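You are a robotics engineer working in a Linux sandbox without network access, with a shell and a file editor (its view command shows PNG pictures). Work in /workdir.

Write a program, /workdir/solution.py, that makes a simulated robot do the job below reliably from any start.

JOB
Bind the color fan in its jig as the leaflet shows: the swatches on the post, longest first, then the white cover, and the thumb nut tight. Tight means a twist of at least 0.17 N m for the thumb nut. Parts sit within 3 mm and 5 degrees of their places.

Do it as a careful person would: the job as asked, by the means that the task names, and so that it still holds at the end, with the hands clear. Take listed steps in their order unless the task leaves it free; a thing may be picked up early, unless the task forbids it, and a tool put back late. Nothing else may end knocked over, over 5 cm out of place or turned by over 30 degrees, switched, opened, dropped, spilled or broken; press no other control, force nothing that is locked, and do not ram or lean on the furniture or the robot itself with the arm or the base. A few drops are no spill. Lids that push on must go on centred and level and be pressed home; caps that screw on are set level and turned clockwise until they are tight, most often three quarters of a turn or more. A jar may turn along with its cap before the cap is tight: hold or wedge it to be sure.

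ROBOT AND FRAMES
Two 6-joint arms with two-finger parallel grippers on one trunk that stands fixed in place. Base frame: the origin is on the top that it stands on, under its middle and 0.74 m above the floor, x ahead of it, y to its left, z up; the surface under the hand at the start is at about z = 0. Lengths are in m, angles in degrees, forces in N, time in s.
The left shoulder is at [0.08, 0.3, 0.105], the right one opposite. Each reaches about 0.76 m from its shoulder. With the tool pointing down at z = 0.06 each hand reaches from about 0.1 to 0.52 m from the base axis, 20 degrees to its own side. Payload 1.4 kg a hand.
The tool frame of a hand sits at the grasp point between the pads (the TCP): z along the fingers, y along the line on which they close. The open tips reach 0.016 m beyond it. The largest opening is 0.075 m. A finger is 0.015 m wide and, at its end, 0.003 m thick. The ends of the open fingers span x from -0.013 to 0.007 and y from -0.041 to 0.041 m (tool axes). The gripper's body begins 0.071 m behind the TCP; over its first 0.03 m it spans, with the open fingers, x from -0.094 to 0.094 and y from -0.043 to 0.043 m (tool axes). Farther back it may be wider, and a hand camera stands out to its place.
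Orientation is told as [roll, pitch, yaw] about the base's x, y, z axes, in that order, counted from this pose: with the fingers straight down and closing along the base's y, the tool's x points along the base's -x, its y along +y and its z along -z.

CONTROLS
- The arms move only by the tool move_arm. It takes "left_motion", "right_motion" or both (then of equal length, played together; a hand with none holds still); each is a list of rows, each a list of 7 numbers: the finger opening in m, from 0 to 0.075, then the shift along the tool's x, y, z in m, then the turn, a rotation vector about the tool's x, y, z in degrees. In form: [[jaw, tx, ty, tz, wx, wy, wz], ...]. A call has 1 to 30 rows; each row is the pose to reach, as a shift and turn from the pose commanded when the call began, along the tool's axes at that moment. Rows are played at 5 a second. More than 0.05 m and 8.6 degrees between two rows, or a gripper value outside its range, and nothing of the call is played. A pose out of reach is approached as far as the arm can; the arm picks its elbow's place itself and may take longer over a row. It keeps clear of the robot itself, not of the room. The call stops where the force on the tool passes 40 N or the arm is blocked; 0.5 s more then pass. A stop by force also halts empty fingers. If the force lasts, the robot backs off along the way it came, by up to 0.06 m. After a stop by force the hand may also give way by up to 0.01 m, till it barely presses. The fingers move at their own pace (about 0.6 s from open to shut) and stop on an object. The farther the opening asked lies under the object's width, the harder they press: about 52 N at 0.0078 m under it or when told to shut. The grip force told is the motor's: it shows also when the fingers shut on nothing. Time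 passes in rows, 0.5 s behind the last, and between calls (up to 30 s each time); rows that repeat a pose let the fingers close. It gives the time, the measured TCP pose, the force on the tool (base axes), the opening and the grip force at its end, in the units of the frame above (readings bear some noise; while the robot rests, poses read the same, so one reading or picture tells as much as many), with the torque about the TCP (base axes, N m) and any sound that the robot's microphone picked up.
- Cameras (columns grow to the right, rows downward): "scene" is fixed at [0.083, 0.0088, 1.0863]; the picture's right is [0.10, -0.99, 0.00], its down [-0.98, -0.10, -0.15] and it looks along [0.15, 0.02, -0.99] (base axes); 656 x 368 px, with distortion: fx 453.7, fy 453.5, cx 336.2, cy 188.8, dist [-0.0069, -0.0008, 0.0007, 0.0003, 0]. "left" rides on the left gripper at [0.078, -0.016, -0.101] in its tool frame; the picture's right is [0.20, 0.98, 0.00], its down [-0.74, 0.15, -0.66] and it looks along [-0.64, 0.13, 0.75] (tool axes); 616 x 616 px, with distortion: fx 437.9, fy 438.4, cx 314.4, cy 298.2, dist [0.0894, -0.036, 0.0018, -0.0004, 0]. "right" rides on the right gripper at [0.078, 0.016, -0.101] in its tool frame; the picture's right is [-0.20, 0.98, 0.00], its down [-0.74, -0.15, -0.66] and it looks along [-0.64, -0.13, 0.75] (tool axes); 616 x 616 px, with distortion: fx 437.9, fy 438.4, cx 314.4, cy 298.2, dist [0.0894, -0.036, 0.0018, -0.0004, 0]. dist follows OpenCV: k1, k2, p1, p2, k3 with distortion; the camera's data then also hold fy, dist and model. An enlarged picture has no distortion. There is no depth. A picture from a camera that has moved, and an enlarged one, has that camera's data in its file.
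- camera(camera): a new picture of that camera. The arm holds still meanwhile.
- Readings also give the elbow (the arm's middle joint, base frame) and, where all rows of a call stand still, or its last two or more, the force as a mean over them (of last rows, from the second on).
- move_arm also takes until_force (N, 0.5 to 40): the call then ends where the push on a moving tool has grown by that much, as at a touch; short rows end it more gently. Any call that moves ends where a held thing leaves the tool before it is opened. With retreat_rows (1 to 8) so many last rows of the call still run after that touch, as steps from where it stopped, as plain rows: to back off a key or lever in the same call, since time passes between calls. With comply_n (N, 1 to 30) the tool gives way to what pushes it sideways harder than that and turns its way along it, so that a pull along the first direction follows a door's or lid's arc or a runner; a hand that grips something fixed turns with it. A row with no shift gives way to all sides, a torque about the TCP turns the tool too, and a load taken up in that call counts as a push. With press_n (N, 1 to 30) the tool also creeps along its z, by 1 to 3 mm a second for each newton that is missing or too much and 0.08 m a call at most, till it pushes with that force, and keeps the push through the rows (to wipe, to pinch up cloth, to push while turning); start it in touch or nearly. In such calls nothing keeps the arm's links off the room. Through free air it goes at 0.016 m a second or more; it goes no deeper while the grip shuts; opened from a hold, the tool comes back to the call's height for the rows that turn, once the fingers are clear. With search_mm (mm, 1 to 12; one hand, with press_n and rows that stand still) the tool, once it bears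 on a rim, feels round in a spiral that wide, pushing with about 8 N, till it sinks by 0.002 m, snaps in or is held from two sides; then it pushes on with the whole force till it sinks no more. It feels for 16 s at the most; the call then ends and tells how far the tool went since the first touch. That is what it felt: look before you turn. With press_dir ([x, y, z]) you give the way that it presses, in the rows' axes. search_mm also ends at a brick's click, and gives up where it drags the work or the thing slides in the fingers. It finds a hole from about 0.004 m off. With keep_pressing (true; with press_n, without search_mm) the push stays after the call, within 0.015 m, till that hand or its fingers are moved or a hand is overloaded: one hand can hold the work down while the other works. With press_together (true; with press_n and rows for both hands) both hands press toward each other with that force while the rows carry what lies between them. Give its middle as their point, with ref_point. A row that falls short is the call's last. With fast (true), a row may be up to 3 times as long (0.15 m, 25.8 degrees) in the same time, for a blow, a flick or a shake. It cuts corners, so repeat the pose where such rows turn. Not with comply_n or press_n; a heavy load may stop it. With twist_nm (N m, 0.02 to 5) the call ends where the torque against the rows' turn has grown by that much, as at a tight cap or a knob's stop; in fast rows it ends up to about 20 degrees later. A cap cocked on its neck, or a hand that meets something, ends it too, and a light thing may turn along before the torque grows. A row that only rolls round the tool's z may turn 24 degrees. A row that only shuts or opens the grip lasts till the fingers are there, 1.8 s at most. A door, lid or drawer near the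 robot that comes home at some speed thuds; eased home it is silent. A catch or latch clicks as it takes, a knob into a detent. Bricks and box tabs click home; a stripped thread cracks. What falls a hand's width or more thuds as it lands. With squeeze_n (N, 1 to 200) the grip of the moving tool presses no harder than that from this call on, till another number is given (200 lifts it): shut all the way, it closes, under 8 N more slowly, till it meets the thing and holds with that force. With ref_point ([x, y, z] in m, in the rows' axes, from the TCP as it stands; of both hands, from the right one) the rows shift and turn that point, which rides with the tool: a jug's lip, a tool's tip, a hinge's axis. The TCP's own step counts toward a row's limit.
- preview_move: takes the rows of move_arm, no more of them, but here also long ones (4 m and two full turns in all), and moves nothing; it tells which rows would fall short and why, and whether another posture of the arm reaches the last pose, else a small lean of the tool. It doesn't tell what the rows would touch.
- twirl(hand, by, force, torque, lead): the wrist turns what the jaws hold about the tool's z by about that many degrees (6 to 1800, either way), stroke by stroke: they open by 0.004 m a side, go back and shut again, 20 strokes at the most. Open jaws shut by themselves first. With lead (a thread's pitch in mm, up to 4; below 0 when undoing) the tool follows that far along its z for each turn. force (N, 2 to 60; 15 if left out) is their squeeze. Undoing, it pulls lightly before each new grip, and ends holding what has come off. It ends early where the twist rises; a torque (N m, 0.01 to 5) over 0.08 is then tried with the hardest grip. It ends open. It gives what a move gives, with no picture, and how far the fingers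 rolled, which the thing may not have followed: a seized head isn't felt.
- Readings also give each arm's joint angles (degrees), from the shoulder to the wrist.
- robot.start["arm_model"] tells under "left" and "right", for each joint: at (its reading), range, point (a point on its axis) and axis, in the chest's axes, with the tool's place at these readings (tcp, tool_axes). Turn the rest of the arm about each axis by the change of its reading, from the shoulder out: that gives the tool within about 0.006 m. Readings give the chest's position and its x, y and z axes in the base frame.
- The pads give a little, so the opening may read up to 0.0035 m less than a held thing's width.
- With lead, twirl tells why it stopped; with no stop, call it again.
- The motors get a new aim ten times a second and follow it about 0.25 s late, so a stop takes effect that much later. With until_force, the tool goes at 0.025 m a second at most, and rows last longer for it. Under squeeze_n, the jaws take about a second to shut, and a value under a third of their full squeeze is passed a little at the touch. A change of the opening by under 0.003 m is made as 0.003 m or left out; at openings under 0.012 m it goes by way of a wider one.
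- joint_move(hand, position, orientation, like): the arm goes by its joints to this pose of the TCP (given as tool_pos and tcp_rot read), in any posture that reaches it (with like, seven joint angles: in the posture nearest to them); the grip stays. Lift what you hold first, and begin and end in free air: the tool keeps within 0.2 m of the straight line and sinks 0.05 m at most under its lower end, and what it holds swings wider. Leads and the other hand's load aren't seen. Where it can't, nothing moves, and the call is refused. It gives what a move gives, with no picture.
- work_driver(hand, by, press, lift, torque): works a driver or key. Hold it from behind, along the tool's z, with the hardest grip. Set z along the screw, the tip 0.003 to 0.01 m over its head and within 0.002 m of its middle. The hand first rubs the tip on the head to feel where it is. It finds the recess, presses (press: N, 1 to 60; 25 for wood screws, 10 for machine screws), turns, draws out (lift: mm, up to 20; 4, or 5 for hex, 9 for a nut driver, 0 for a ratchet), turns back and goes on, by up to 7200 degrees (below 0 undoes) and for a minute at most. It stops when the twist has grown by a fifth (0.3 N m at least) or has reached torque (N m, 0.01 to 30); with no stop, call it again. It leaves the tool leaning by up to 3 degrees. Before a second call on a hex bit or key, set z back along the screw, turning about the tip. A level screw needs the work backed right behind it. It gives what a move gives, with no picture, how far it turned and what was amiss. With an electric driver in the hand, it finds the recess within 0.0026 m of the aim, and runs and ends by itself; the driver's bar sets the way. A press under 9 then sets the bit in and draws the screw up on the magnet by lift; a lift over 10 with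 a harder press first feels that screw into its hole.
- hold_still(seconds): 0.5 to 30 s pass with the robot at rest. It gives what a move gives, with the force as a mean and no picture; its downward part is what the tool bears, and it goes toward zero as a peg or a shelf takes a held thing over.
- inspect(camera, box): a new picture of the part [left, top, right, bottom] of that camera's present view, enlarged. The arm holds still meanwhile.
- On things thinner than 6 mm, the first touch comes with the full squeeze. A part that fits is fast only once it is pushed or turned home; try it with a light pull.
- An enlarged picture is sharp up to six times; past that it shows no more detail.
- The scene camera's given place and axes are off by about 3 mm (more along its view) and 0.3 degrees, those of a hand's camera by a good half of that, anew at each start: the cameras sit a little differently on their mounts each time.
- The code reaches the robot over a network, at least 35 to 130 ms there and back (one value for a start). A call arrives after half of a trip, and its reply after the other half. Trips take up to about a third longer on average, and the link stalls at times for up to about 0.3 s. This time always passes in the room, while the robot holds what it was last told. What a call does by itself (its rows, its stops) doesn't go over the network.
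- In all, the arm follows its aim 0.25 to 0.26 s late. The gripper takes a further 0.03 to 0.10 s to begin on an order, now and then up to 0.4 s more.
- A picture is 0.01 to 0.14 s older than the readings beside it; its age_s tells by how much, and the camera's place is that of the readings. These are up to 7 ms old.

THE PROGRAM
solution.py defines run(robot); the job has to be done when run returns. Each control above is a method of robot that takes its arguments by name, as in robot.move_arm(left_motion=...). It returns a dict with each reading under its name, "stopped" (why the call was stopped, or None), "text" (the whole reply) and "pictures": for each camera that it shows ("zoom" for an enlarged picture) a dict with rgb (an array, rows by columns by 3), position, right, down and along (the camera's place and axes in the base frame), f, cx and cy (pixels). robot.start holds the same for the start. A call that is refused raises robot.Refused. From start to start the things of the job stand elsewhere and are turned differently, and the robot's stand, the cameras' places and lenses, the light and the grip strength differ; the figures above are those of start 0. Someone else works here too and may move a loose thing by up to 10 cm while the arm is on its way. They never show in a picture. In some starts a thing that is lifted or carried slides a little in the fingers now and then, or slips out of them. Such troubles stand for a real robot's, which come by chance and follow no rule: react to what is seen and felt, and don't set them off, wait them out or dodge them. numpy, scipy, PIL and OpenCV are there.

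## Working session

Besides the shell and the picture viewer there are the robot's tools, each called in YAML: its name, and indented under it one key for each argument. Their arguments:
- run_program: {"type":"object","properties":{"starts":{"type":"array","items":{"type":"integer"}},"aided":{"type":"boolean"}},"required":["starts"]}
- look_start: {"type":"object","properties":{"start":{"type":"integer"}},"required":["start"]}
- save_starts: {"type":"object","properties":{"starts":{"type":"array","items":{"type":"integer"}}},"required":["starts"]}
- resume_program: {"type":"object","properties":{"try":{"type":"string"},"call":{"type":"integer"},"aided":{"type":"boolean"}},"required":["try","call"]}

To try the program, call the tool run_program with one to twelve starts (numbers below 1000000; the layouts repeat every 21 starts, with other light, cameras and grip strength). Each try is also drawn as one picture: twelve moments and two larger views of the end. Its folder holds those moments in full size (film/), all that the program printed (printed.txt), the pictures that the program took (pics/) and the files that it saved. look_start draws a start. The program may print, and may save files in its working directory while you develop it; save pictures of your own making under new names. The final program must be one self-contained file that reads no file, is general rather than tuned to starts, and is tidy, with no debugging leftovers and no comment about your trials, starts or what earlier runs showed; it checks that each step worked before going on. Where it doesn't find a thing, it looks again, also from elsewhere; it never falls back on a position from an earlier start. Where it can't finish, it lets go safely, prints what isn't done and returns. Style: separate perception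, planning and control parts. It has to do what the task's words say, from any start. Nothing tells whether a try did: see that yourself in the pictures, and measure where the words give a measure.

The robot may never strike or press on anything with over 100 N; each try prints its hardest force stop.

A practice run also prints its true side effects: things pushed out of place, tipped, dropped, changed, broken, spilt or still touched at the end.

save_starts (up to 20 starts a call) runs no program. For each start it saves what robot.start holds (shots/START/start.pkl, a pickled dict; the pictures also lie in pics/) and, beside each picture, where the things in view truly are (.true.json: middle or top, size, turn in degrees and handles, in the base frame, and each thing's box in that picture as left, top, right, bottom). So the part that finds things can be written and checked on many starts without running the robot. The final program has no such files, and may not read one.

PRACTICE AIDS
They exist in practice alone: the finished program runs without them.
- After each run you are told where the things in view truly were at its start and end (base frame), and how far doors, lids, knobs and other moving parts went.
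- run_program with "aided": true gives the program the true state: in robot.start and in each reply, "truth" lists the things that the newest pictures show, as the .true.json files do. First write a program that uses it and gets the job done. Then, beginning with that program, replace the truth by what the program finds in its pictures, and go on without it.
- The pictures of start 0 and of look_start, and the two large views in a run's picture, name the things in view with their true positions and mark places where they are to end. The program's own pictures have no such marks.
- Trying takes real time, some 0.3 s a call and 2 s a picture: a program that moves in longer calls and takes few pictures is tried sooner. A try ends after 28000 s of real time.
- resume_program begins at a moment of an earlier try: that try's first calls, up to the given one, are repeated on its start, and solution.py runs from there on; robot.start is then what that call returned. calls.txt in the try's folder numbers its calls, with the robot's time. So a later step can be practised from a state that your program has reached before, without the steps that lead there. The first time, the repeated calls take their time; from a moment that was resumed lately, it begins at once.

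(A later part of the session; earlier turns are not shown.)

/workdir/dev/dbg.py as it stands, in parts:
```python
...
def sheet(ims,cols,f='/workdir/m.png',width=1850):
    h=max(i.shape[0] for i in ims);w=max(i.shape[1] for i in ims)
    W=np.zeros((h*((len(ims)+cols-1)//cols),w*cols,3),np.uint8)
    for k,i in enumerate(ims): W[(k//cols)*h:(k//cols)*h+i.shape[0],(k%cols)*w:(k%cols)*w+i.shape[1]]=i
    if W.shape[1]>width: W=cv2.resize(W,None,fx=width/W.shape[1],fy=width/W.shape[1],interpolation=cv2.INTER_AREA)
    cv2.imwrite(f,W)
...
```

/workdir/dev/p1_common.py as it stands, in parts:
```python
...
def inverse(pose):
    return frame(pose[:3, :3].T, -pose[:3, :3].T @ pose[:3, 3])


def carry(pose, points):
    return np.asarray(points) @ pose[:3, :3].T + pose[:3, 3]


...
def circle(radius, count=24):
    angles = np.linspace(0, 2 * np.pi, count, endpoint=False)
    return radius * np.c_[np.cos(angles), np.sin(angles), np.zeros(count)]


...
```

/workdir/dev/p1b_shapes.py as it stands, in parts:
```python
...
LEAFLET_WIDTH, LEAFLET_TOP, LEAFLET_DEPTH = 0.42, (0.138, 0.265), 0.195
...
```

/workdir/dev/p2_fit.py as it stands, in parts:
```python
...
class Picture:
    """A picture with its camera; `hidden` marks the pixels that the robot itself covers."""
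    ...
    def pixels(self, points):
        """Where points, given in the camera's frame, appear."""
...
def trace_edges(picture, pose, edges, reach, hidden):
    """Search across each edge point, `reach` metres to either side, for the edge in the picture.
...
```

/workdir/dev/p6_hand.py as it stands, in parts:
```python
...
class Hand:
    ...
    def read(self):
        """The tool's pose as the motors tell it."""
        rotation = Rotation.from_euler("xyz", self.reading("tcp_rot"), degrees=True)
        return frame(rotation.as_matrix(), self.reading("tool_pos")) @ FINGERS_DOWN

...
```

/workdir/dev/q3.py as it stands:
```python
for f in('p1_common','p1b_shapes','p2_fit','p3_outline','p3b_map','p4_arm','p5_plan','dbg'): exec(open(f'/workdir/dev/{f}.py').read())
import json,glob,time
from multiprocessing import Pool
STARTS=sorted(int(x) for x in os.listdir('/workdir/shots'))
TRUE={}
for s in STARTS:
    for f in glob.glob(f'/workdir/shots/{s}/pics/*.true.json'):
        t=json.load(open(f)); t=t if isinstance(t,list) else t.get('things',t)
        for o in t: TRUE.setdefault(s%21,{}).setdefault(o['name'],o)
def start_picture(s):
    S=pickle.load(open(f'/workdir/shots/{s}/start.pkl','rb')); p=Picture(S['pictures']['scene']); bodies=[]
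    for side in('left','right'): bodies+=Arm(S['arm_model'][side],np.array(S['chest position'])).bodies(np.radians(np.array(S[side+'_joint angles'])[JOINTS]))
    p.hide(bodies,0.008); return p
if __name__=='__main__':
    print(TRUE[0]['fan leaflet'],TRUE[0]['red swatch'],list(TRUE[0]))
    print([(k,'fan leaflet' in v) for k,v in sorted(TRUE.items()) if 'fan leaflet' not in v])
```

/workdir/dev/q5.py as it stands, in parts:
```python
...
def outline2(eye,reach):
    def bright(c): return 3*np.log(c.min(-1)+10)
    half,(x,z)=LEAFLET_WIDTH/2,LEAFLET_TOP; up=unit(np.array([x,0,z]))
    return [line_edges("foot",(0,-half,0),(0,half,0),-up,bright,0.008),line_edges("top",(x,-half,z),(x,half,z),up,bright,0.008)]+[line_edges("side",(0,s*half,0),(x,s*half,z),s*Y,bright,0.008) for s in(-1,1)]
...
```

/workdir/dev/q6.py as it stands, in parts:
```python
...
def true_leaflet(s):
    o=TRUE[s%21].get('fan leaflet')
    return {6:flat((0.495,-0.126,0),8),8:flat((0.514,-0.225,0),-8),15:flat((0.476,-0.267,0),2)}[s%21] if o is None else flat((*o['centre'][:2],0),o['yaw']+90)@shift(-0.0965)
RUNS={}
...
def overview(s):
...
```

```bash
cd /workdir; cat dev/p4_arm.py dev/p5_plan.py
```

```text
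# --------------------------------------------------------------------------------------
# Planning: the arm
# --------------------------------------------------------------------------------------

JOINTS = [0, 1, 3, 4, 5, 6]

# The robot keeps the axis of an arm's base out of these spheres round the hand: x, y, z, radius.
GUARD = np.array([(-0.020, 0, -0.055, 0.128), (0.060, 0, -0.040, 0.099)]
                 + [(x, y, z, 0.101) for x, z in ((-0.045, -0.07), (-0.04, -0.11)) for y in (-0.03, 0.03)]
                 + [(-0.010, y, -0.050, 0.096) for y in (-0.03, 0.03)])
SHOULDER_HEIGHT = 0.105
STRETCHED = 30  # with the elbow straighter than this, the joints' friction reads as a large force on the tool


class Arm:
    """Kinematics of one arm, and a running estimate of how it differs from its readings.

    `errors` holds six joint offsets (radians), two factors for the sag under the arm's own
    weight, and the shift of the arm's base against the frame in which the things are mapped.
    """

    def __init__(self, model, chest):
        self.reference = np.radians(np.array(model["at"])[JOINTS])
        self.limits = np.radians(np.array(model["range"])[JOINTS])
        self.limits[2, 0] = np.radians(STRETCHED)
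        self.points = np.array(model["point"])[JOINTS] + chest
        self.axes = unit(np.array(model["axis"])[JOINTS])
        self.tool = frame(Rotation.from_matrix(np.array(model["tool_axes"]).T).as_matrix(),
                          np.array(model["tcp"]) + chest)
        self.base = self.points[0] * [1, 1, 0]
        self.forget()

    def forget(self):
        """Go back to what is known of such an arm before it has been watched."""
        self.errors = np.r_[np.radians([0, -0.8, 0, -0.8, 0, 0, 0.1, 0.5]), 0, 0, 0]
        self.doubt = np.diag(np.r_[np.radians([1, 1, 1.2, 2, 2.5, 3, 0.05, 0.3]),
                                   0.007, 0.007, 0.002] ** 2)

    def chain(self, angles):
        """Tool poses, joint points and joint axes for rows of joint angles."""
        angles = np.atleast_2d(angles)
        pose = np.tile(np.eye(4), (len(angles), 1, 1))
        points, axes = np.zeros((2, len(angles), 6, 3))
        for j, (point, axis) in enumerate(zip(self.points, self.axes)):
            axes[:, j] = pose[:, :3, :3] @ axis
            points[:, j] = pose[:, :3, :3] @ point + pose[:, :3, 3]
            joint = np.tile(np.eye(4), (len(angles), 1, 1))
            turned = np.outer(angles[:, j] - self.reference[j], axis)
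            joint[:, :3, :3] = Rotation.from_rotvec(turned).as_matrix()
            joint[:, :3, 3] = point - joint[:, :3, :3] @ point
            pose = pose @ joint
        return pose @ self.tool, points, axes

    def bend(self, angles, errors):
        """By how much the links are turned further than the motors read."""
        tool, points, axes = self.chain(angles)
        gripper = tool[:, :3, 3] - 0.11 * tool[:, :3, 2]
        hand = [(4.4, points[:, 4]), (8.8, gripper)]
        links = [(11.8, points[:, 1:3].mean(1)), (9.8, points[:, 2:4].mean(1))]
        bend = np.tile(errors[:6], (len(tool), 1))
        for j, factor, weights in ((1, errors[6], links + hand), (3, errors[7], hand)):
            torque = sum(np.cross(at - points[:, j], -newtons * Z) for newtons, at in weights)
            bend[:, j] += factor * np.sum(torque * axes[:, j], 1)
        return bend

    def posture(self, angles, errors=None):
        """True tool poses and joint points for rows of motor angles."""
        errors = self.errors if errors is None else errors
        tool, points, _ = self.chain(np.atleast_2d(angles) + self.bend(angles, errors))
        return shift(*errors[8:]) @ tool, points + errors[8:]

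    def true_pose(self, angles, read, errors=None):
        return self.posture(angles, errors)[0][0] @ inverse(self.chain(angles)[0][0]) @ read

    def bodies(self, angles):
        """Convex bodies, in the map's frame, that cover the arm."""
        tool, points = self.posture(angles)
        cube = 0.042 * box_corners((-1, 1), (-1, 1), (-1, 1))
        links = [np.vstack([a + cube, b + cube]) for a, b in zip(points[0], points[0, 1:])]
        hand = [box_corners((-0.10, 0.012), (-0.07, 0.07), (-0.17, TIP)),
                box_corners((0, 0.105), (-0.035, 0.035), (-0.13, -0.09))]
        return links + [carry(tool[0], body) for body in hand]

    def solve(self, poses):
        """Motor angles for true tool poses, and the room to the nearest joint limit in degrees."""
        goals = shift(*-self.errors[8:]) @ np.array(poses).reshape(-1, 4, 4)
        angles = self.first_guess(goals)
        for _ in range(14):
            tool, points, axes = self.chain(angles)
            twist = Rotation.from_matrix(goals[:, :3, :3] @ tool[:, :3, :3].transpose(0, 2, 1))
            miss = np.c_[goals[:, :3, 3] - tool[:, :3, 3], 0.2 * twist.as_rotvec()]
            rates = np.concatenate([np.cross(axes, tool[:, None, :3, 3] - points), 0.2 * axes], 2)
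            step = np.linalg.solve(rates @ rates.transpose(0, 2, 1) + 1e-5 * np.eye(6),
                                   rates @ miss[..., None])[..., 0]
            angles += step * 0.5 / np.maximum(np.abs(step).max(1, keepdims=True), 0.5)
        angles[:, 5] = np.radians(wrap(np.degrees(angles[:, 5])))
        angles -= self.bend(angles, self.errors)
        room = np.degrees(np.minimum(angles - self.limits[:, 0], self.limits[:, 1] - angles).min(1))
        return angles, np.where(np.linalg.norm(miss, axis=1) < 3e-4, room, -90.0)

    def leeway(self, angles):
        """For rows of motor angles, how far the hand is from where the robot would stop it short of the base."""
        tools = self.chain(angles)[0]
        centres = GUARD[:, :3] @ tools[:, :3, :3].transpose(0, 2, 1) + tools[:, None, :3, 3] - self.base
        centres[..., 2] = np.maximum(centres[..., 2] - SHOULDER_HEIGHT, 0)
        return (np.linalg.norm(centres, axis=2) - GUARD[:, 3]).min(1)

    def first_guess(self, goals):
        wrist = goals[:, :3, 3] - 0.166 * goals[:, :3, 2] - self.base
        bearing = np.arctan2(wrist[:, 1], wrist[:, 0])
        roll = np.arctan2(-goals[:, 1, 0], -goals[:, 0, 0]) - bearing
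        angles = np.tile(np.radians([0.0, 20, 85, 65, 90, 0]), (len(goals), 1))
        angles[:, 0] = bearing * np.sign(self.axes[0, 2])
        angles[:, 5] = np.radians(wrap(np.degrees(roll))) * -np.sign(self.axes[0, 2])
        return angles

    def learn(self, angles, read, thing_in_tool, thing, covariance):
        """Refine `errors` from the sight of a thing whose pose is known within `covariance`."""
        def miss(errors):
            return to_step(inverse(thing) @ self.true_pose(angles, read, errors) @ thing_in_tool)

        now = miss(self.errors)
        slopes = np.array([miss(self.errors + 1e-5 * s) - now for s in np.eye(11)]).T / 1e-5
        total = slopes @ self.doubt @ slopes.T + covariance + spread(0.0012, 0.35, 0.35)
        if now @ np.linalg.solve(total, now) > 60:
            return
        gain = self.doubt @ slopes.T @ np.linalg.inv(total)
        self.errors = self.errors - gain @ now
        self.doubt = self.doubt - gain @ slopes @ self.doubt


# --------------------------------------------------------------------------------------
# Planning: grasps, places and routes
# --------------------------------------------------------------------------------------

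Box = namedtuple("Box", "inverse half berth skin")  # berth: the gap that is liked round its rounded skin
Grasp = namedtuple("Grasp", "pose cost")            # the tool's pose in the part's frame
Plan = namedtuple("Plan", "side grasp spot")        # no spot: the part goes onto the post

FOLDED = np.radians([0.0, -12, 112, 78, 90, 0])
PARKED = FOLDED + np.radians([-90, 0, 0, 0, 0, 0])
SEARCH_POSTURES = [np.radians([bearing, -28, 105, 84, 90, roll]) for bearing in (45, 0, -45) for roll in (-90, 0, 90)]
OUTWARD = np.radians(-40)                           # beyond this bearing the room is unknown: swing folded
INWARD = np.radians(35)                             # beyond this one the folded arm nears the trunk
HOVER = 0.072                                       # the fingertips' height over the table, on the way
ABOVE_POST = POST_TOP + 0.012
LONGEST_STROKE = 180
TURNING_PITCHES = (-35, -20, 0, 20, 40)             # the hand's leans for turning a fallen nut
TURNING_BERTH = 0.02                                # leaning so far, its body comes down among the things


def box(pose, xs, ys, zs, berth=0.003, skin=0.0):
    limits = np.array([xs, ys, zs], float)
    return Box(inverse(pose @ shift(*limits.mean(1))), np.ptp(limits, axis=1) / 2, berth, skin)


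def part_box(part, pose):
    return box(pose, (-part.back, part.length - part.back), (-part.width / 2, part.width / 2), (0, part.height))


def opening_for(part):
    return part.width + 0.016


def hand_spheres(gap):
    """Rows of x, y, z and radius, in the tool's frame, that fill the hand."""
    rows = [(x, y, -0.084, 0.027) for x in (-0.076, -0.044, -0.012) for y in (-0.03, 0, 0.03)]
    rows += [(-0.044, 0, z, 0.045) for z in (-0.12, -0.16)]
    rows += [(0.085, y, -0.109, 0.028) for y in (-0.016, 0.016)] + [(0.04, 0, -0.115, 0.025)]
    for z in (0.0145, 0.011, 0.006, 0.0, -0.008, -0.018, -0.03, -0.045, -0.06):
        x0, x1, thick = (np.interp(-z, -FINGER[:, 0], FINGER[:, k]) for k in (1, 2, 3))
        for x in np.linspace(x0 + thick / 2, x1 - thick / 2, 4):
            rows += [(x, side * (gap + thick) / 2, z, thick / 2) for side in (-1, 1)]
    return np.array(rows)


def grasp_pose(x, heading, pitch, roll, depth):
    """The tool with its fingertips at x of the part, the lowest of them `depth` under it.

    With no heading the camera is on the side of the hole; pitch lowers the camera.
    """
    rotation = turn(Z, heading) @ turn(Y, -pitch) @ turn(X, roll) @ FINGERS_DOWN
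    lowest = carry(rotation, box_corners(FINGER[0, 1:3], (0,), (0,)))[:, 2].min()
    return shift(x, 0, -depth - lowest) @ rotation @ shift(z=-TIP)


def grasps_of(part, for_post, shallow=False):
    """Ways to hold a part. Those for the post keep the hole in view and the hand nearly upright.

    Shallow ones do not reach under the part. The cover needs them: its seat is just under the post's step.
    """
    if part is NUT:
        leans = [(0, 0)] if for_post else itertools.product((-25, 0, 15, 30, 40, 45), (-14, 0, 14))
        return [Grasp(grasp_pose(0, heading, pitch, roll, -part.foot), abs(pitch) / 20 + abs(roll) / 10)
                for pitch, roll in leans for heading in range(0, 360, 10)]
    pitches = np.arange(-20, 41, 10) if for_post else (-40, -35, *range(-30, 41, 10))
    places = np.arange(0 if for_post else -0.010, 0.056, 0.005)
    depths = (0.0,) if shallow or (for_post and part is COVER) else (0.0025, 0.0)
    grasps = []
    for heading, pitch, roll, x, depth in itertools.product(
            (0, 180), pitches, (0,) if for_post else (-14, 0, 14), places, depths):
        if depth or not roll:
            cost = (pitch / 25) ** 2 + abs(roll) / 5 + abs(x - (0.035 if heading else 0.015)) / 0.04
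            grasps.append(Grasp(grasp_pose(x, heading, pitch, roll, depth), cost + (not depth)))
    return grasps


NUT_GRASP = grasp_pose(0, 0, 0, 0, -NUT.foot)


def across_wheel(place, pitch, depth=0.0047):
    """The pitched tool with the lowest corner of its fingertips under a level pose at the wheel's middle."""
    return place @ grasp_pose(0.0065 * np.sin(np.radians(pitch)), 0, pitch, 0, depth)


def depth_of(part, grasp):
    """How far the fingertips reach under a part that is held in this pose."""
    tips = box_corners(FINGER[0, 1:3], (-part.width / 2, part.width / 2), (TIP,))
    return -carry(grasp, tips)[:, 2].min()


def letting_go(part, grasp):
    """The tool's pose over a part's place with the fingertips just clear of what lies below."""
    return shift(z=max(0.0, depth_of(part, grasp) + 0.0005)) @ grasp


def raised(angles, degrees):
    """Joint angles with the whole arm tipped up at the shoulder."""
    return angles - np.radians([0, degrees, 0, 0, 0, 0])


def distances(points, obstacle):
    """Signed distances from points to a box."""
    beyond = np.abs(carry(obstacle.inverse, points)) - obstacle.half
    return np.linalg.norm(np.maximum(beyond, 0), axis=-1) + np.minimum(beyond.max(-1), 0) - obstacle.skin


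class Planner:
    """Chooses grasps and routes that keep the arms off the things on the map."""

    def __init__(self, world, arms):
        self.world, self.arms = world, arms
        self.failures = []  # parts with the plans that did not work out

    def obstacles(self, side, without=None):
        world, origin = self.world, np.eye(4)
        boxes = [box(origin, (-2, 2), (-2, 2), (-1, 0)), box(origin, (-0.06, 0.06), (-0.06, 0.06), (0, 1))]
        for name, arm in self.arms.items():
            radius, top = (0.05, SHOULDER_HEIGHT) if name == side else (0.125, 0.4)
            boxes.append(box(shift(*arm.base), (0, 0), (0, 0), (0, top), skin=radius))
        if world.leaflet is not None:
            board = world.leaflet @ turn(Y, np.degrees(np.arctan2(*LEAFLET_TOP)))
            half = LEAFLET_WIDTH / 2
            boxes.append(box(board, (0, 0.1), (-half, half), (0, np.hypot(*LEAFLET_TOP)), 0.025))
        if world.jig is not None:
            rim = POCKET_Y + 0.007
            boxes += [box(world.jig, PLATE_X, (-PLATE_Y, PLATE_Y), (0, PLATE_TOP)),
                      box(world.jig, np.add(POCKET_X, (-0.007, 0.007)), (-rim, rim), (0, SWATCHES[0].seat))]
            boxes += [box(world.jig @ shift(*at), (-radius, radius), (-radius, radius), (0, top))
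                      for at, radius, top in [(0 * Z, POST_RADIUS, POST_TOP)]
                      + [(pin, PIN_RADIUS, PIN_TOP) for pin in PINS]]
            boxes += [part_box(part, world.jig @ shift(z=part.seat)) for part in world.stack]
        for part, pose in world.rests.items():
            for x in part.length / 2 - part.back + np.array([-RAIL_OFFSET, RAIL_OFFSET]):
                boxes.append(box(pose, (x - RAIL_WIDTH / 2, x + RAIL_WIDTH / 2), (-0.036, 0.036), (-RAIL_TOP, 0)))
        return boxes + [part_box(part, pose) for part, pose in world.loose.items() if part is not without]

    def clearances(self, side, angles, spheres, boxes):
        """The gap between the arm and each box, for each row of joint angles."""
        tools, joints = self.arms[side].posture(angles)
        shares = np.linspace(0, 1, 5)[:, None]
        forearm = joints[:, None, 2] * (1 - shares) + joints[:, None, 3] * shares
        hand = spheres[:, :3] @ tools[:, :3, :3].transpose(0, 2, 1) + tools[:, None, :3, 3]
        centres = np.concatenate([hand, forearm, joints[:, 4:5]], 1)
        radii = np.r_[spheres[:, 3], np.full(6, 0.05)]
        return np.array([(distances(centres, obstacle) - radii).min(1) for obstacle in boxes]).T

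    def costs(self, side, part, tools, rise=0.015, berth=0.0):
        """How awkward it is to work at each tool pose and to rise from it; infinite where it can't be."""
        arm = self.arms[side]
        angles, room = arm.solve(tools)
        room = np.minimum(room, arm.solve(shift(z=rise) @ tools)[1])
        costs = np.full(len(tools), np.inf)
        leeway = arm.leeway(angles)
        reached = (room > 3.5) & (leeway > 0.003)
        if reached.any():
            boxes = self.obstacles(side, part)
            spheres = np.vstack([hand_spheres(part.width), hand_spheres(opening_for(part))])
            gaps = self.clearances(side, angles[reached], spheres, boxes)
            berths = np.array([boxes[0].berth] + [max(obstacle.berth, berth) for obstacle in boxes[1:]])
            elbow = np.degrees(angles[reached, 2])
            strains = [3 - room[reached] / 4, 200 * (0.018 - leeway[reached]), (48 - elbow) / 3, (elbow - 132) / 4]
            total = 250 * np.clip(berths - gaps, 0, None).sum(1) + np.clip(strains, 0, None).sum(0)
            costs[reached] = np.where(gaps.min(1) > -0.001, total, np.inf)
        return costs

    def costs_at_post(self, side, part, grasps):
        costs = np.array([grasp.cost for grasp in grasps])
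        if part is NUT:
            first, angle = self.nut_stroke(side)
            nut = self.world.loose[NUT]
            if self.world.is_on_post(NUT, nut):
                start = self.world.jig @ turn(Z, first) @ NUT_GRASP
                costs = costs + [gap_between(start, nut @ grasp.pose)[1] / 10 for grasp in grasps]
            return costs + (LONGEST_STROKE / angle if angle >= 60 else np.inf)
        seats = np.array([self.world.jig @ shift(z=part.seat) @ letting_go(part, g.pose) for g in grasps])
        return costs + self.costs(side, part, seats, ABOVE_POST - part.seat)

    def distrust(self, side, part, grasps):
        """Further costs for grasps that are like those that have failed."""
        poses = np.array([grasp.pose for grasp in grasps])
        costs = np.zeros(len(poses))
        for failed_part, plan in self.failures:
            if failed_part is part and plan.side == side:
                unlike = (poses - plan.grasp.pose) / (0.4, 0.4, 0.4, 0.02)
                costs += np.exp(-0.5 * np.sum(unlike ** 2, (1, 2)))
        return costs

    def choose(self, part):
        """The best way to bring a part to the post: at once, or by way of a spot on the table."""
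        pose = self.world.loose[part]
        if has_fallen(part, pose):
            return self.righting()
        grasps = grasps_of(part, True, self.world.is_on_post(part, pose))
        at_post = {side: self.costs_at_post(side, part, grasps) + self.distrust(side, part, grasps)
                   for side in self.arms}
        cost, side, grasp = self.cheapest(part, pose, grasps, at_post)
        plans = [(cost, Plan(side, grasp, None))] if np.isfinite(cost) else []
        if plans and (cost < 7 or self.world.is_on_post(part, pose)):
            return plans[0][1]
        fetches = grasps_of(part, False)
        tools = pose @ np.array([grasp.pose for grasp in fetches])
        at_start = {side: self.costs(side, part, tools) + self.distrust(side, part, fetches)
                    + [grasp.cost for grasp in fetches] for side in self.arms}
        for spot in self.free_spots(part):
            onward = self.cheapest(part, spot, grasps, at_post)[0]
            if np.isfinite(onward):
                cost, side, grasp = self.cheapest(part, spot, fetches, at_start, setting_down=True)
                if np.isfinite(cost):
                    plans.append((cost + onward + 3 * gap_between(pose, spot)[0], Plan(side, grasp, spot)))
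                    if len(plans) >= 12:
                        break
        return min(plans, key=lambda plan: plan[0])[1] if plans else None

    def righting(self):
        """The best way to bring the fallen nut nearer to upright.

        The hand takes it leaning one way and sets it down leaning the other way, which makes a quarter
        turn. Where the hand cannot lean enough, the nut only goes to a place where it can.
        """
        nut = self.world.loose[NUT]
        along_axis = flat(carry(nut, middle_of(NUT)), np.degrees(np.arctan2(nut[1, 2], nut[0, 2])))
        depth = 0.0047 if lean_of(nut) > 135 else 0.007
        poses = [turn(Z, spin) @ inverse(nut) @ across_wheel(along_axis @ turn(Z, yaw), pitch, depth)
                 for spin in range(0, 360, 15) for yaw in (0, 180) for pitch in TURNING_PITCHES]
        tools, grasps = nut @ np.array(poses), [Grasp(pose, 0) for pose in poses]
        plans = []
        for side in self.arms:
            place, cost = self.turning_place(side)
            costs = cost + self.costs(side, NUT, tools, berth=TURNING_BERTH) + 5 * np.abs(tools[:, 2, 1]) \
                + 3 * self.distrust(side, NUT, grasps)
            for i, pitch in itertools.product(np.flatnonzero(np.isfinite(costs)), TURNING_PITCHES):
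                spot = grounded(NUT, across_wheel(place, pitch) @ inverse(grasps[i].pose))
                final = round(lean_of(at_rest(NUT, spot)))
                if -6 < lean_of(spot) - final < (16 if final else 31):
                    plans.append((costs[i] + (final + lean_of(spot)) / 20, Plan(side, grasps[i], spot)))
        return min(plans, key=lambda plan: plan[0])[1] if plans else None

    def turning_place(self, side):
        """The best free place for the nut's wheel at which a hand can lean fully both ways, and its cost."""
        places = [shift(z=middle_of(NUT)[2]) @ spot for spot in self.free_spots(NUT)]
        if not places:
            return None, np.inf
        costs = [5 * gap_between(place, self.world.jig)[0] for place in places]
        for pitch in (min(TURNING_PITCHES), max(TURNING_PITCHES)):
            tools = np.array([across_wheel(place, pitch, 0.007) for place in places])
            costs = costs + self.costs(side, NUT, tools, berth=TURNING_BERTH)
        return places[costs.argmin()], costs.min()

    def cost_of_taking(self, part, plan):
        return self.costs(plan.side, part, [self.world.loose[part] @ plan.grasp.pose])[0]

    def cheapest(self, part, pose, grasps, other_costs, setting_down=False):
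        """The hand and grasp with the least cost at `pose` and at the other end of the way."""
        best = (np.inf, None, None)
        for side, others in other_costs.items():
            usable = [i for i in np.argsort(others)[:120] if np.isfinite(others[i])]
            if usable:
                tools = [letting_go(part, grasps[i].pose) if setting_down else grasps[i].pose for i in usable]
                costs = others[usable] + self.costs(side, part, pose @ np.array(tools))
                if costs.min() < best[0]:
                    best = (costs.min(), side, grasps[usable[costs.argmin()]])
        return best

    def free_spots(self, part):
        """Poses on the bare table between the things, those near the jig and in line with it first."""
        world = self.world
        known = [arm.base for arm in self.arms.values()] + [world.jig[:3, 3]]
        known += [pose[:3, 3] for pose in world.rests.values()]
        if world.leaflet is not None:
            known += list(carry(world.leaflet, leaflet_body()))
        hull = cv2.convexHull(np.array(known, np.float32)[:, :2].copy())
        boxes = [obstacle for side in self.arms for obstacle in self.obstacles(side, part)[1:]]
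        rim = rim_of(part, 0.012)[0]
        yaws = yaw_of(world.jig) + (np.arange(0, 360, 30) if part is NUT else np.arange(-90, 91, 30))
        spots = np.array([flat((x, y, 0), yaw) for x in np.arange(0.14, 0.6, 0.03)
                          for y in np.arange(-0.6, 0.6, 0.03) for yaw in yaws])
        outlines = rim @ spots[:, :3, :3].transpose(0, 2, 1) + spots[:, None, :3, 3] + 0.002 * Z
        free = np.min([distances(outlines, obstacle).min(1) for obstacle in boxes], 0) > 0.025
        spots = [spot for spot, outline in zip(spots[free], outlines[free])
                 if all(cv2.pointPolygonTest(hull, point[:2].tolist(), False) > 0 for point in outline[::3])]
        return sorted(spots, key=lambda spot: gap_between(spot, world.jig)[0] + gap_between(spot, world.jig)[1] / 900)

    def suits_post(self, side, part, held):
        """Whether a part can go onto the post as it now lies in the fingers."""
        grasp = inverse(held)
        if part is NUT:
            return lean_of(grasp @ FINGERS_DOWN) < 12
        return depth_of(part, grasp) < 0.009 and np.isfinite(self.costs_at_post(side, part, [Grasp(grasp, 0)])[0])

    def spot_for(self, side, part, held, near):
        """The free spot nearest to a pose on which a hand can set down what it holds; None if there is none."""
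        spots = sorted(self.free_spots(part), key=lambda spot: gap_between(spot, near)[0])
        costs = self.costs(side, part, np.array(spots) @ letting_go(part, inverse(held))) if spots else []
        return next((spot for spot, cost in zip(spots, costs) if cost < 2), None)

    def jig_view(self, side, height):
        """Joint angles from which a hand's camera has the post and an end of the jig in view."""
        grasps = grasps_of(COVER, True)
        grasp = grasps[self.costs_at_post(side, COVER, grasps).argmin()]
        return self.hover(side, self.world.jig @ shift(z=POST_TOP) @ grasp.pose, height)

    def part_view(self, side, tool):
        """Joint angles over a grasp; a leaning hand is drawn back, to keep the part in its camera's view."""
        return self.hover(side, shift(*-0.04 * tool[:2, 2]) @ tool)

    def nut_stroke(self, side):
        """The longest clockwise stroke of a hand at the nut on the post: its first heading and its angle."""
        headings = np.arange(360, 0, -10)
        tools = np.array([self.world.jig @ flat(NUT.seat * Z, heading) @ NUT_GRASP for heading in headings])
        free = np.tile(self.costs(side, NUT, tools, ABOVE_POST - NUT.seat) < 1.5, 2)
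        counts = [np.argmin(free[first:]) for first in range(len(headings))]
        angle = 10 * (max(counts) - 1)
        spare = max(0, angle - LONGEST_STROKE)
        return headings[np.argmax(counts)] - spare / 2, angle - spare

    def is_roomy(self, side, angles, spheres):
        return self.clearances(side, angles, spheres, self.obstacles(side)).min() > 0.03

    def hover(self, side, tool, height=HOVER):
        """Joint angles over a tool pose; what is out of reach straight up is made up by the shoulder."""
        arm = self.arms[side]
        rise = max(height - carry(tool, TIP * Z)[2], 0.01)
        shares = np.linspace(1, 0, 6)
        angles, room = arm.solve([shift(z=share * rise) @ tool for share in shares])
        room = np.minimum(room, (np.degrees(angles[:, 2]) - STRETCHED) / 6)
        best = np.argmax(np.minimum(room, 2) + 1e-3 * shares)
        angles[best, 1] -= (1 - shares[best]) * rise / np.hypot(*(tool[:2, 3] - arm.base[:2]))
        return angles[best]

    def route(self, side, start, goal, spheres, without=None):
        """Joint angles to pass through on the shortest clear way by higher postures. None if there is none."""
        boxes = self.obstacles(side, without)
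        needed = np.minimum(self.clearances(side, [start, goal], spheres, boxes).min(0) - 0.002, 0.02)
        stops = [start, goal] + [raised(end, degrees) for end in (start, goal) for degrees in (5, 12, 25)]
        first_folded = len(stops)
        stops += [raised(np.r_[bearing, FOLDED[1:5], end[5]], degrees) for end in (start, goal)
                  for bearing in (end[0], np.clip(end[0], OUTWARD, INWARD)) for degrees in (0, 20)]
        lengths = np.abs(np.array(stops)[:, None] - stops).max(2)

        def is_clear(a, b):
            bearings = stops[a][0], stops[b][0]
            unmapped = self.world.jig is None or min(bearings) < OUTWARD
            if unmapped and np.ptp(bearings) > 0.01 and min(a, b) < first_folded:
                return False
            path = np.linspace(stops[a], stops[b], int(lengths[a, b] / 0.03) + 2)
            return (self.clearances(side, path, spheres, boxes) > needed).all()

        queue, reached = [(0, 0, [0])], set()
        while queue:
            _, length, way = heapq.heappop(queue)
            if way[-1] not in reached and (way == [0] or is_clear(*way[-2:])):
                if way[-1] == 1:
                    return [stops[i] for i in way[1:]]
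                reached.add(way[-1])
                for i, further in enumerate(length + lengths[way[-1]] + 0.1):
                    heapq.heappush(queue, (further + lengths[i, 1], further, way + [i]))
        return None
```

```bash
cd /workdir; cat > dev/q8.py <<'E'
exec(open('/workdir/dev/q5.py').read().split("def one(s)")[0]); exec(open('/workdir/dev/q6.py').read().split("if __name__=='__main__':\n    print(len")[0].split('\n',1)[1])
from scipy.optimize import least_squares
def one(s):
    if s%21 in (6,8,15): return []
    a,b=overview(s); L=true_leaflet(s); out=[]
    for p in b:
        pose=inverse(p.pose)@L
        for e in outline2(None,0):
            t=trace_edges(p,pose,e,0.02,p.hidden)
            if t is None: continue
            pts,px,n,f=t
            if f.sum()>3:
                q=Picture.__new__(Picture); q.__dict__.update({k:v for k,v in p.__dict__.items() if k not in('rgb','hidden')})
                out.append((s,e.name,q,pose,pts[f],px[f],n[f]))
    return out
def res(v,D):
    fx,fz,tx,tz,h=v; r=[]
    for s,name,p,pose,pts,px,n in D:
        u=pts[:,2]/LEAFLET_TOP[1]; P=np.c_[fx+u*(tx-fx),pts[:,1]*h/0.21,fz+u*(tz-fz)]
        c=carry(pose,P); r.append(np.sum((p.pixels(c)-px)*n,1)*c[:,2]/p.focal[0]*1e3)
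    return np.concatenate(r)
if __name__=='__main__':
    with Pool(2) as P: D=sum(P.map(one,sorted(RUNS)),[])
    v0=[0,0,*LEAFLET_TOP,0.21]
    r=least_squares(res,v0,args=(D,),loss='cauchy',f_scale=3,x_scale=1e-3); print(r.x*1e3)
    for name in('foot','top','side'):
        d=[x for x in D if x[1]==name]; print(name,np.percentile(res(v0,d),[10,25,50,75,90]).round(1),np.percentile(res(r.x,d),[10,25,50,75,90]).round(1))
E
python dev/q8.py
```

```text
[  0.8154   5.8123 149.8899 266.9423 210.4808]
foot [-1.4  1.5  3.8  6.2  8.2] [-4.5 -2.2 -0.   2.5  4.6]
top [-15.4 -13.2  -8.2  -1.6  11.6] [-5.  -2.4  1.2  9.1 21.7]
side [-5.9 -2.9  0.4  4.1  8.5] [-5.1 -3.   0.4  3.9  8.6]
```

```bash
cd /workdir; cat dev/dbg.py | head -60; cat > dev/q9.py <<'E'
exec(open('/workdir/dev/q6.py').read().split("if __name__=='__main__':\n    print(len")[0])
ims=[]
for s in (72,93,52,140,47,122):
    a,b=overview(s); p=b[-1]; im=p.rgb.astype(np.uint8).copy()
    for z in np.arange(0,1.2,0.1):
        c=carry(inverse(p.pose),[(0,0,z)])
        if c[0,2]>0.05: cv2.circle(im,tuple(p.pixels(c)[0].astype(int).tolist()),2,(255,0,0),-1)
    cv2.putText(im,'%d %s'%(s,p.pose[:3,3].round(2)),(5,20),0,0.6,(0,255,255),2); ims.append(im)
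sheet(ims,2)
E
python dev/q9.py
```

```text
import pickle,sys,os
def draw(pic,pose,outline,reach=0.001,hidden=None,im=None,col=(0,255,0)):
    hidden=pic.hidden if hidden is None else hidden
    if im is None:
        im=pic.rgb[...,::-1].clip(0,255).astype(np.uint8).copy()
        cs,_=cv2.findContours(hidden,cv2.RETR_LIST,cv2.CHAIN_APPROX_NONE); cv2.drawContours(im,cs,-1,(255,0,255),1)
    for e in outline(inverse(pose)[:3,3],reach):
        if not len(e.points): continue
        t=trace_edges(pic,pose,e,reach,hidden)
        if t is None: continue
        P,px,n,f=t; uv=pic.pixels(carry(pose,P)); m=np.abs(((uv-px)*n).sum(1))
        for a,ok,mm in zip(uv,f,m):
            cv2.circle(im,(int(a[0]*16),int(a[1]*16)),20,col if ok and mm<1.2 else (0,0,255),-1,cv2.LINE_AA,4)
    return im
def tool_read(r,h):
    return frame(Rotation.from_euler('xyz',r[h+'_tcp_rot'],degrees=True).as_matrix(),r[h+'_tool_pos'])@FINGERS_DOWN
def sheet(ims,cols,f='/workdir/m.png',width=1850):
    h=max(i.shape[0] for i in ims);w=max(i.shape[1] for i in ims)
    W=np.zeros((h*((len(ims)+cols-1)//cols),w*cols,3),np.uint8)
    for k,i in enumerate(ims): W[(k//cols)*h:(k//cols)*h+i.shape[0],(k%cols)*w:(k%cols)*w+i.shape[1]]=i
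    if W.shape[1]>width: W=cv2.resize(W,None,fx=width/W.shape[1],fy=width/W.shape[1],interpolation=cv2.INTER_AREA)
    cv2.imwrite(f,W)
def st(pose):
    s=to_step(pose); return '[%6.2f %6.2f %6.2f | %5.2f %5.2f %5.2f]'%(*(s[:3]*1e3),*np.degrees(s[3:]))
np.set_printoptions(precision=4,suppress=True,linewidth=200)
class Spy:
    def __init__(s,robot,f='calls.log'): s.r=robot; s.start=robot.start; s.Refused=robot.Refused; s.f=open(f,'w',buffering=1); s.n=0
    def __getattr__(s,name):
        def call(**kw):
            s.n+=1; t0=__import__('time').time(); r=getattr(s.r,name)(**kw); print('%4.1f'%(__import__('time').time()-t0),end=' ',file=s.f)
            side='left' if ('left_motion' in kw or kw.get('hand')=='left') else 'right'
            if side+'_tool_pos' in r and name!='preview_move':
                m=kw.get(side+'_motion'); o={k:v for k,v in kw.items() if 'motion' not in k}
                a='' if m is None else '%dx jaw %.0f %s %s'%(len(m),m[-1][0]*1e3,(np.array(m[-1][1:4])*1e3).round(1).tolist(),np.round(m[-1][4:],1).tolist())
                print(s.n,'%.1f'%r['clock'],name,side[0],a,o or '','->',(np.array(r[side+'_tool_pos'])*1e3).round(1).tolist(),r[side+'_tcp_rot'],'F',r[side+'_force'],'T',r[side+'_wrist_torque'],'q',[r[side+'_joint angles'][i] for i in(0,1,3,4,5,6)],'%.1f'%(r[side+'_finger_gap']*1e3),r[side+'_grasp_force'],r['stopped'] or '',
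                      ' | '.join(l for l in r['text'].split('\n') if not l.startswith(('clock','left_','right_','chest','left joints','right joints','stopped'))),file=s.f)
            else: print(s.n,name,kw if name!='preview_move' else r['text'],file=s.f)
            return r
        return call
```

View /workdir/m.png

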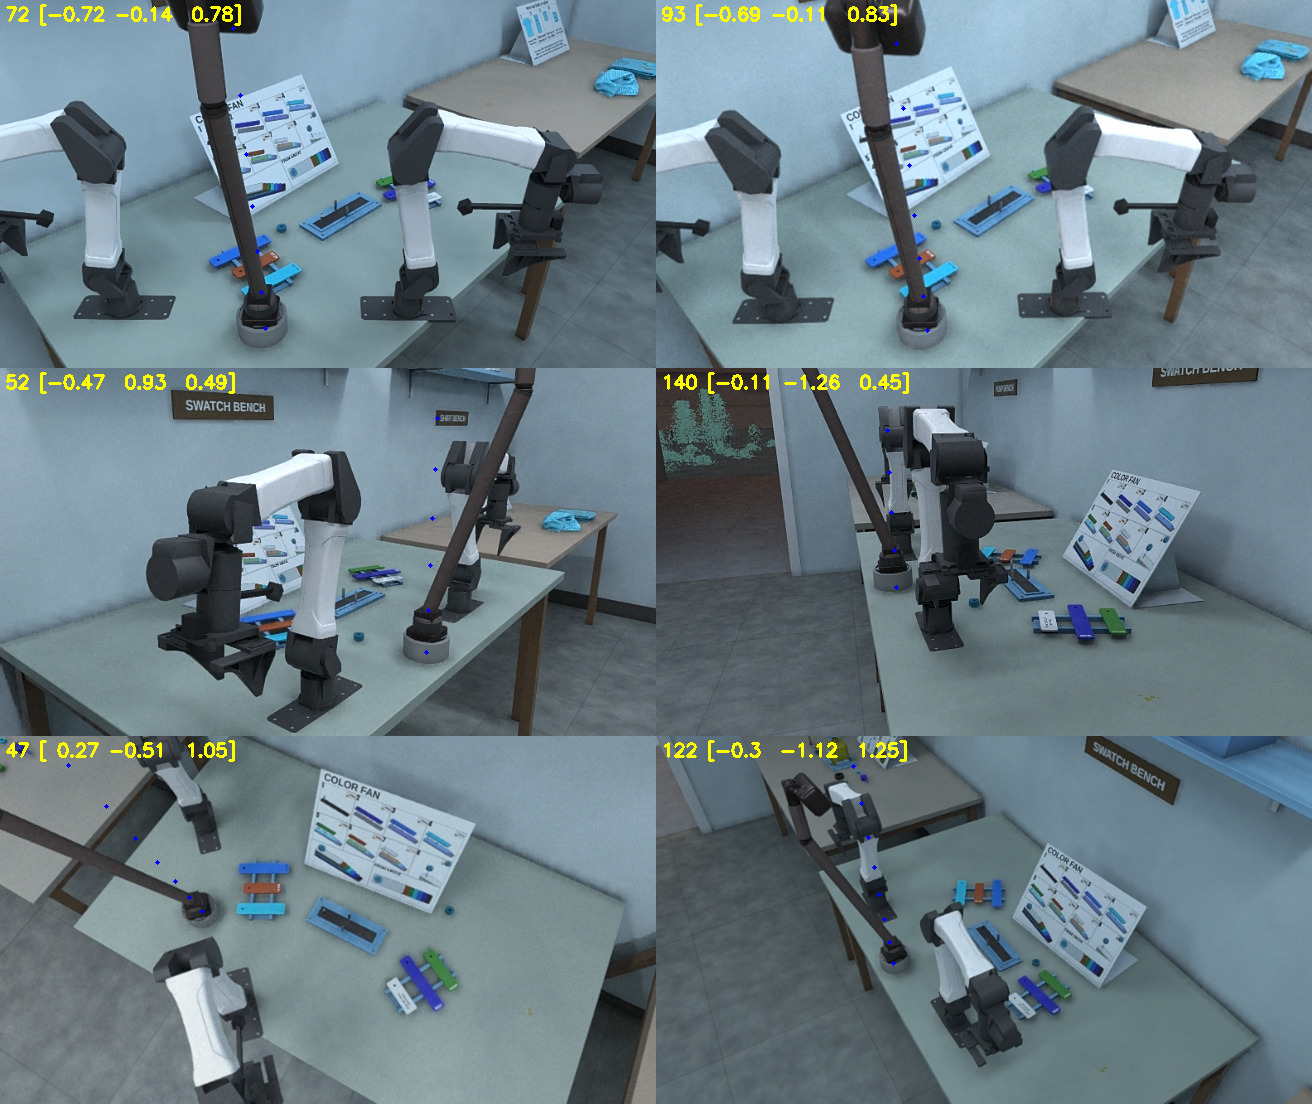

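```bash
cd /workdir; cat > dev/q9.py <<'E'
exec(open('/workdir/dev/q6.py').read().split("if __name__=='__main__':\n    print(len")[0])
from scipy.optimize import least_squares
P={s:overview(s)[1][-1] for s in (72,93,52,140,47,122)}
for obs in ({72:(213,108),93:(221,130),52:(523,25),122:(156,99)},{72:(261,296),93:(266,298),52:(428,243),140:(233,185),47:(197,170),122:(237,213)}):
    r=least_squares(lambda v:np.concatenate([P[s].pixels(carry(inverse(P[s].pose),v[None]))[0]-u for s,u in obs.items()]),[0,0,0.3]); print(r.x,r.fun.round())
E
python dev/q9.py
```

```text
[-0.1535  0.0062  0.5452] [-1. -1.  2.  1. -6. -2. -7.  4.]
[ 0.0008 -0.0028  0.0906] [ 2. -0.  4.  2.  0.  3.  6.  1. -5. -6. -2. -4.]
```

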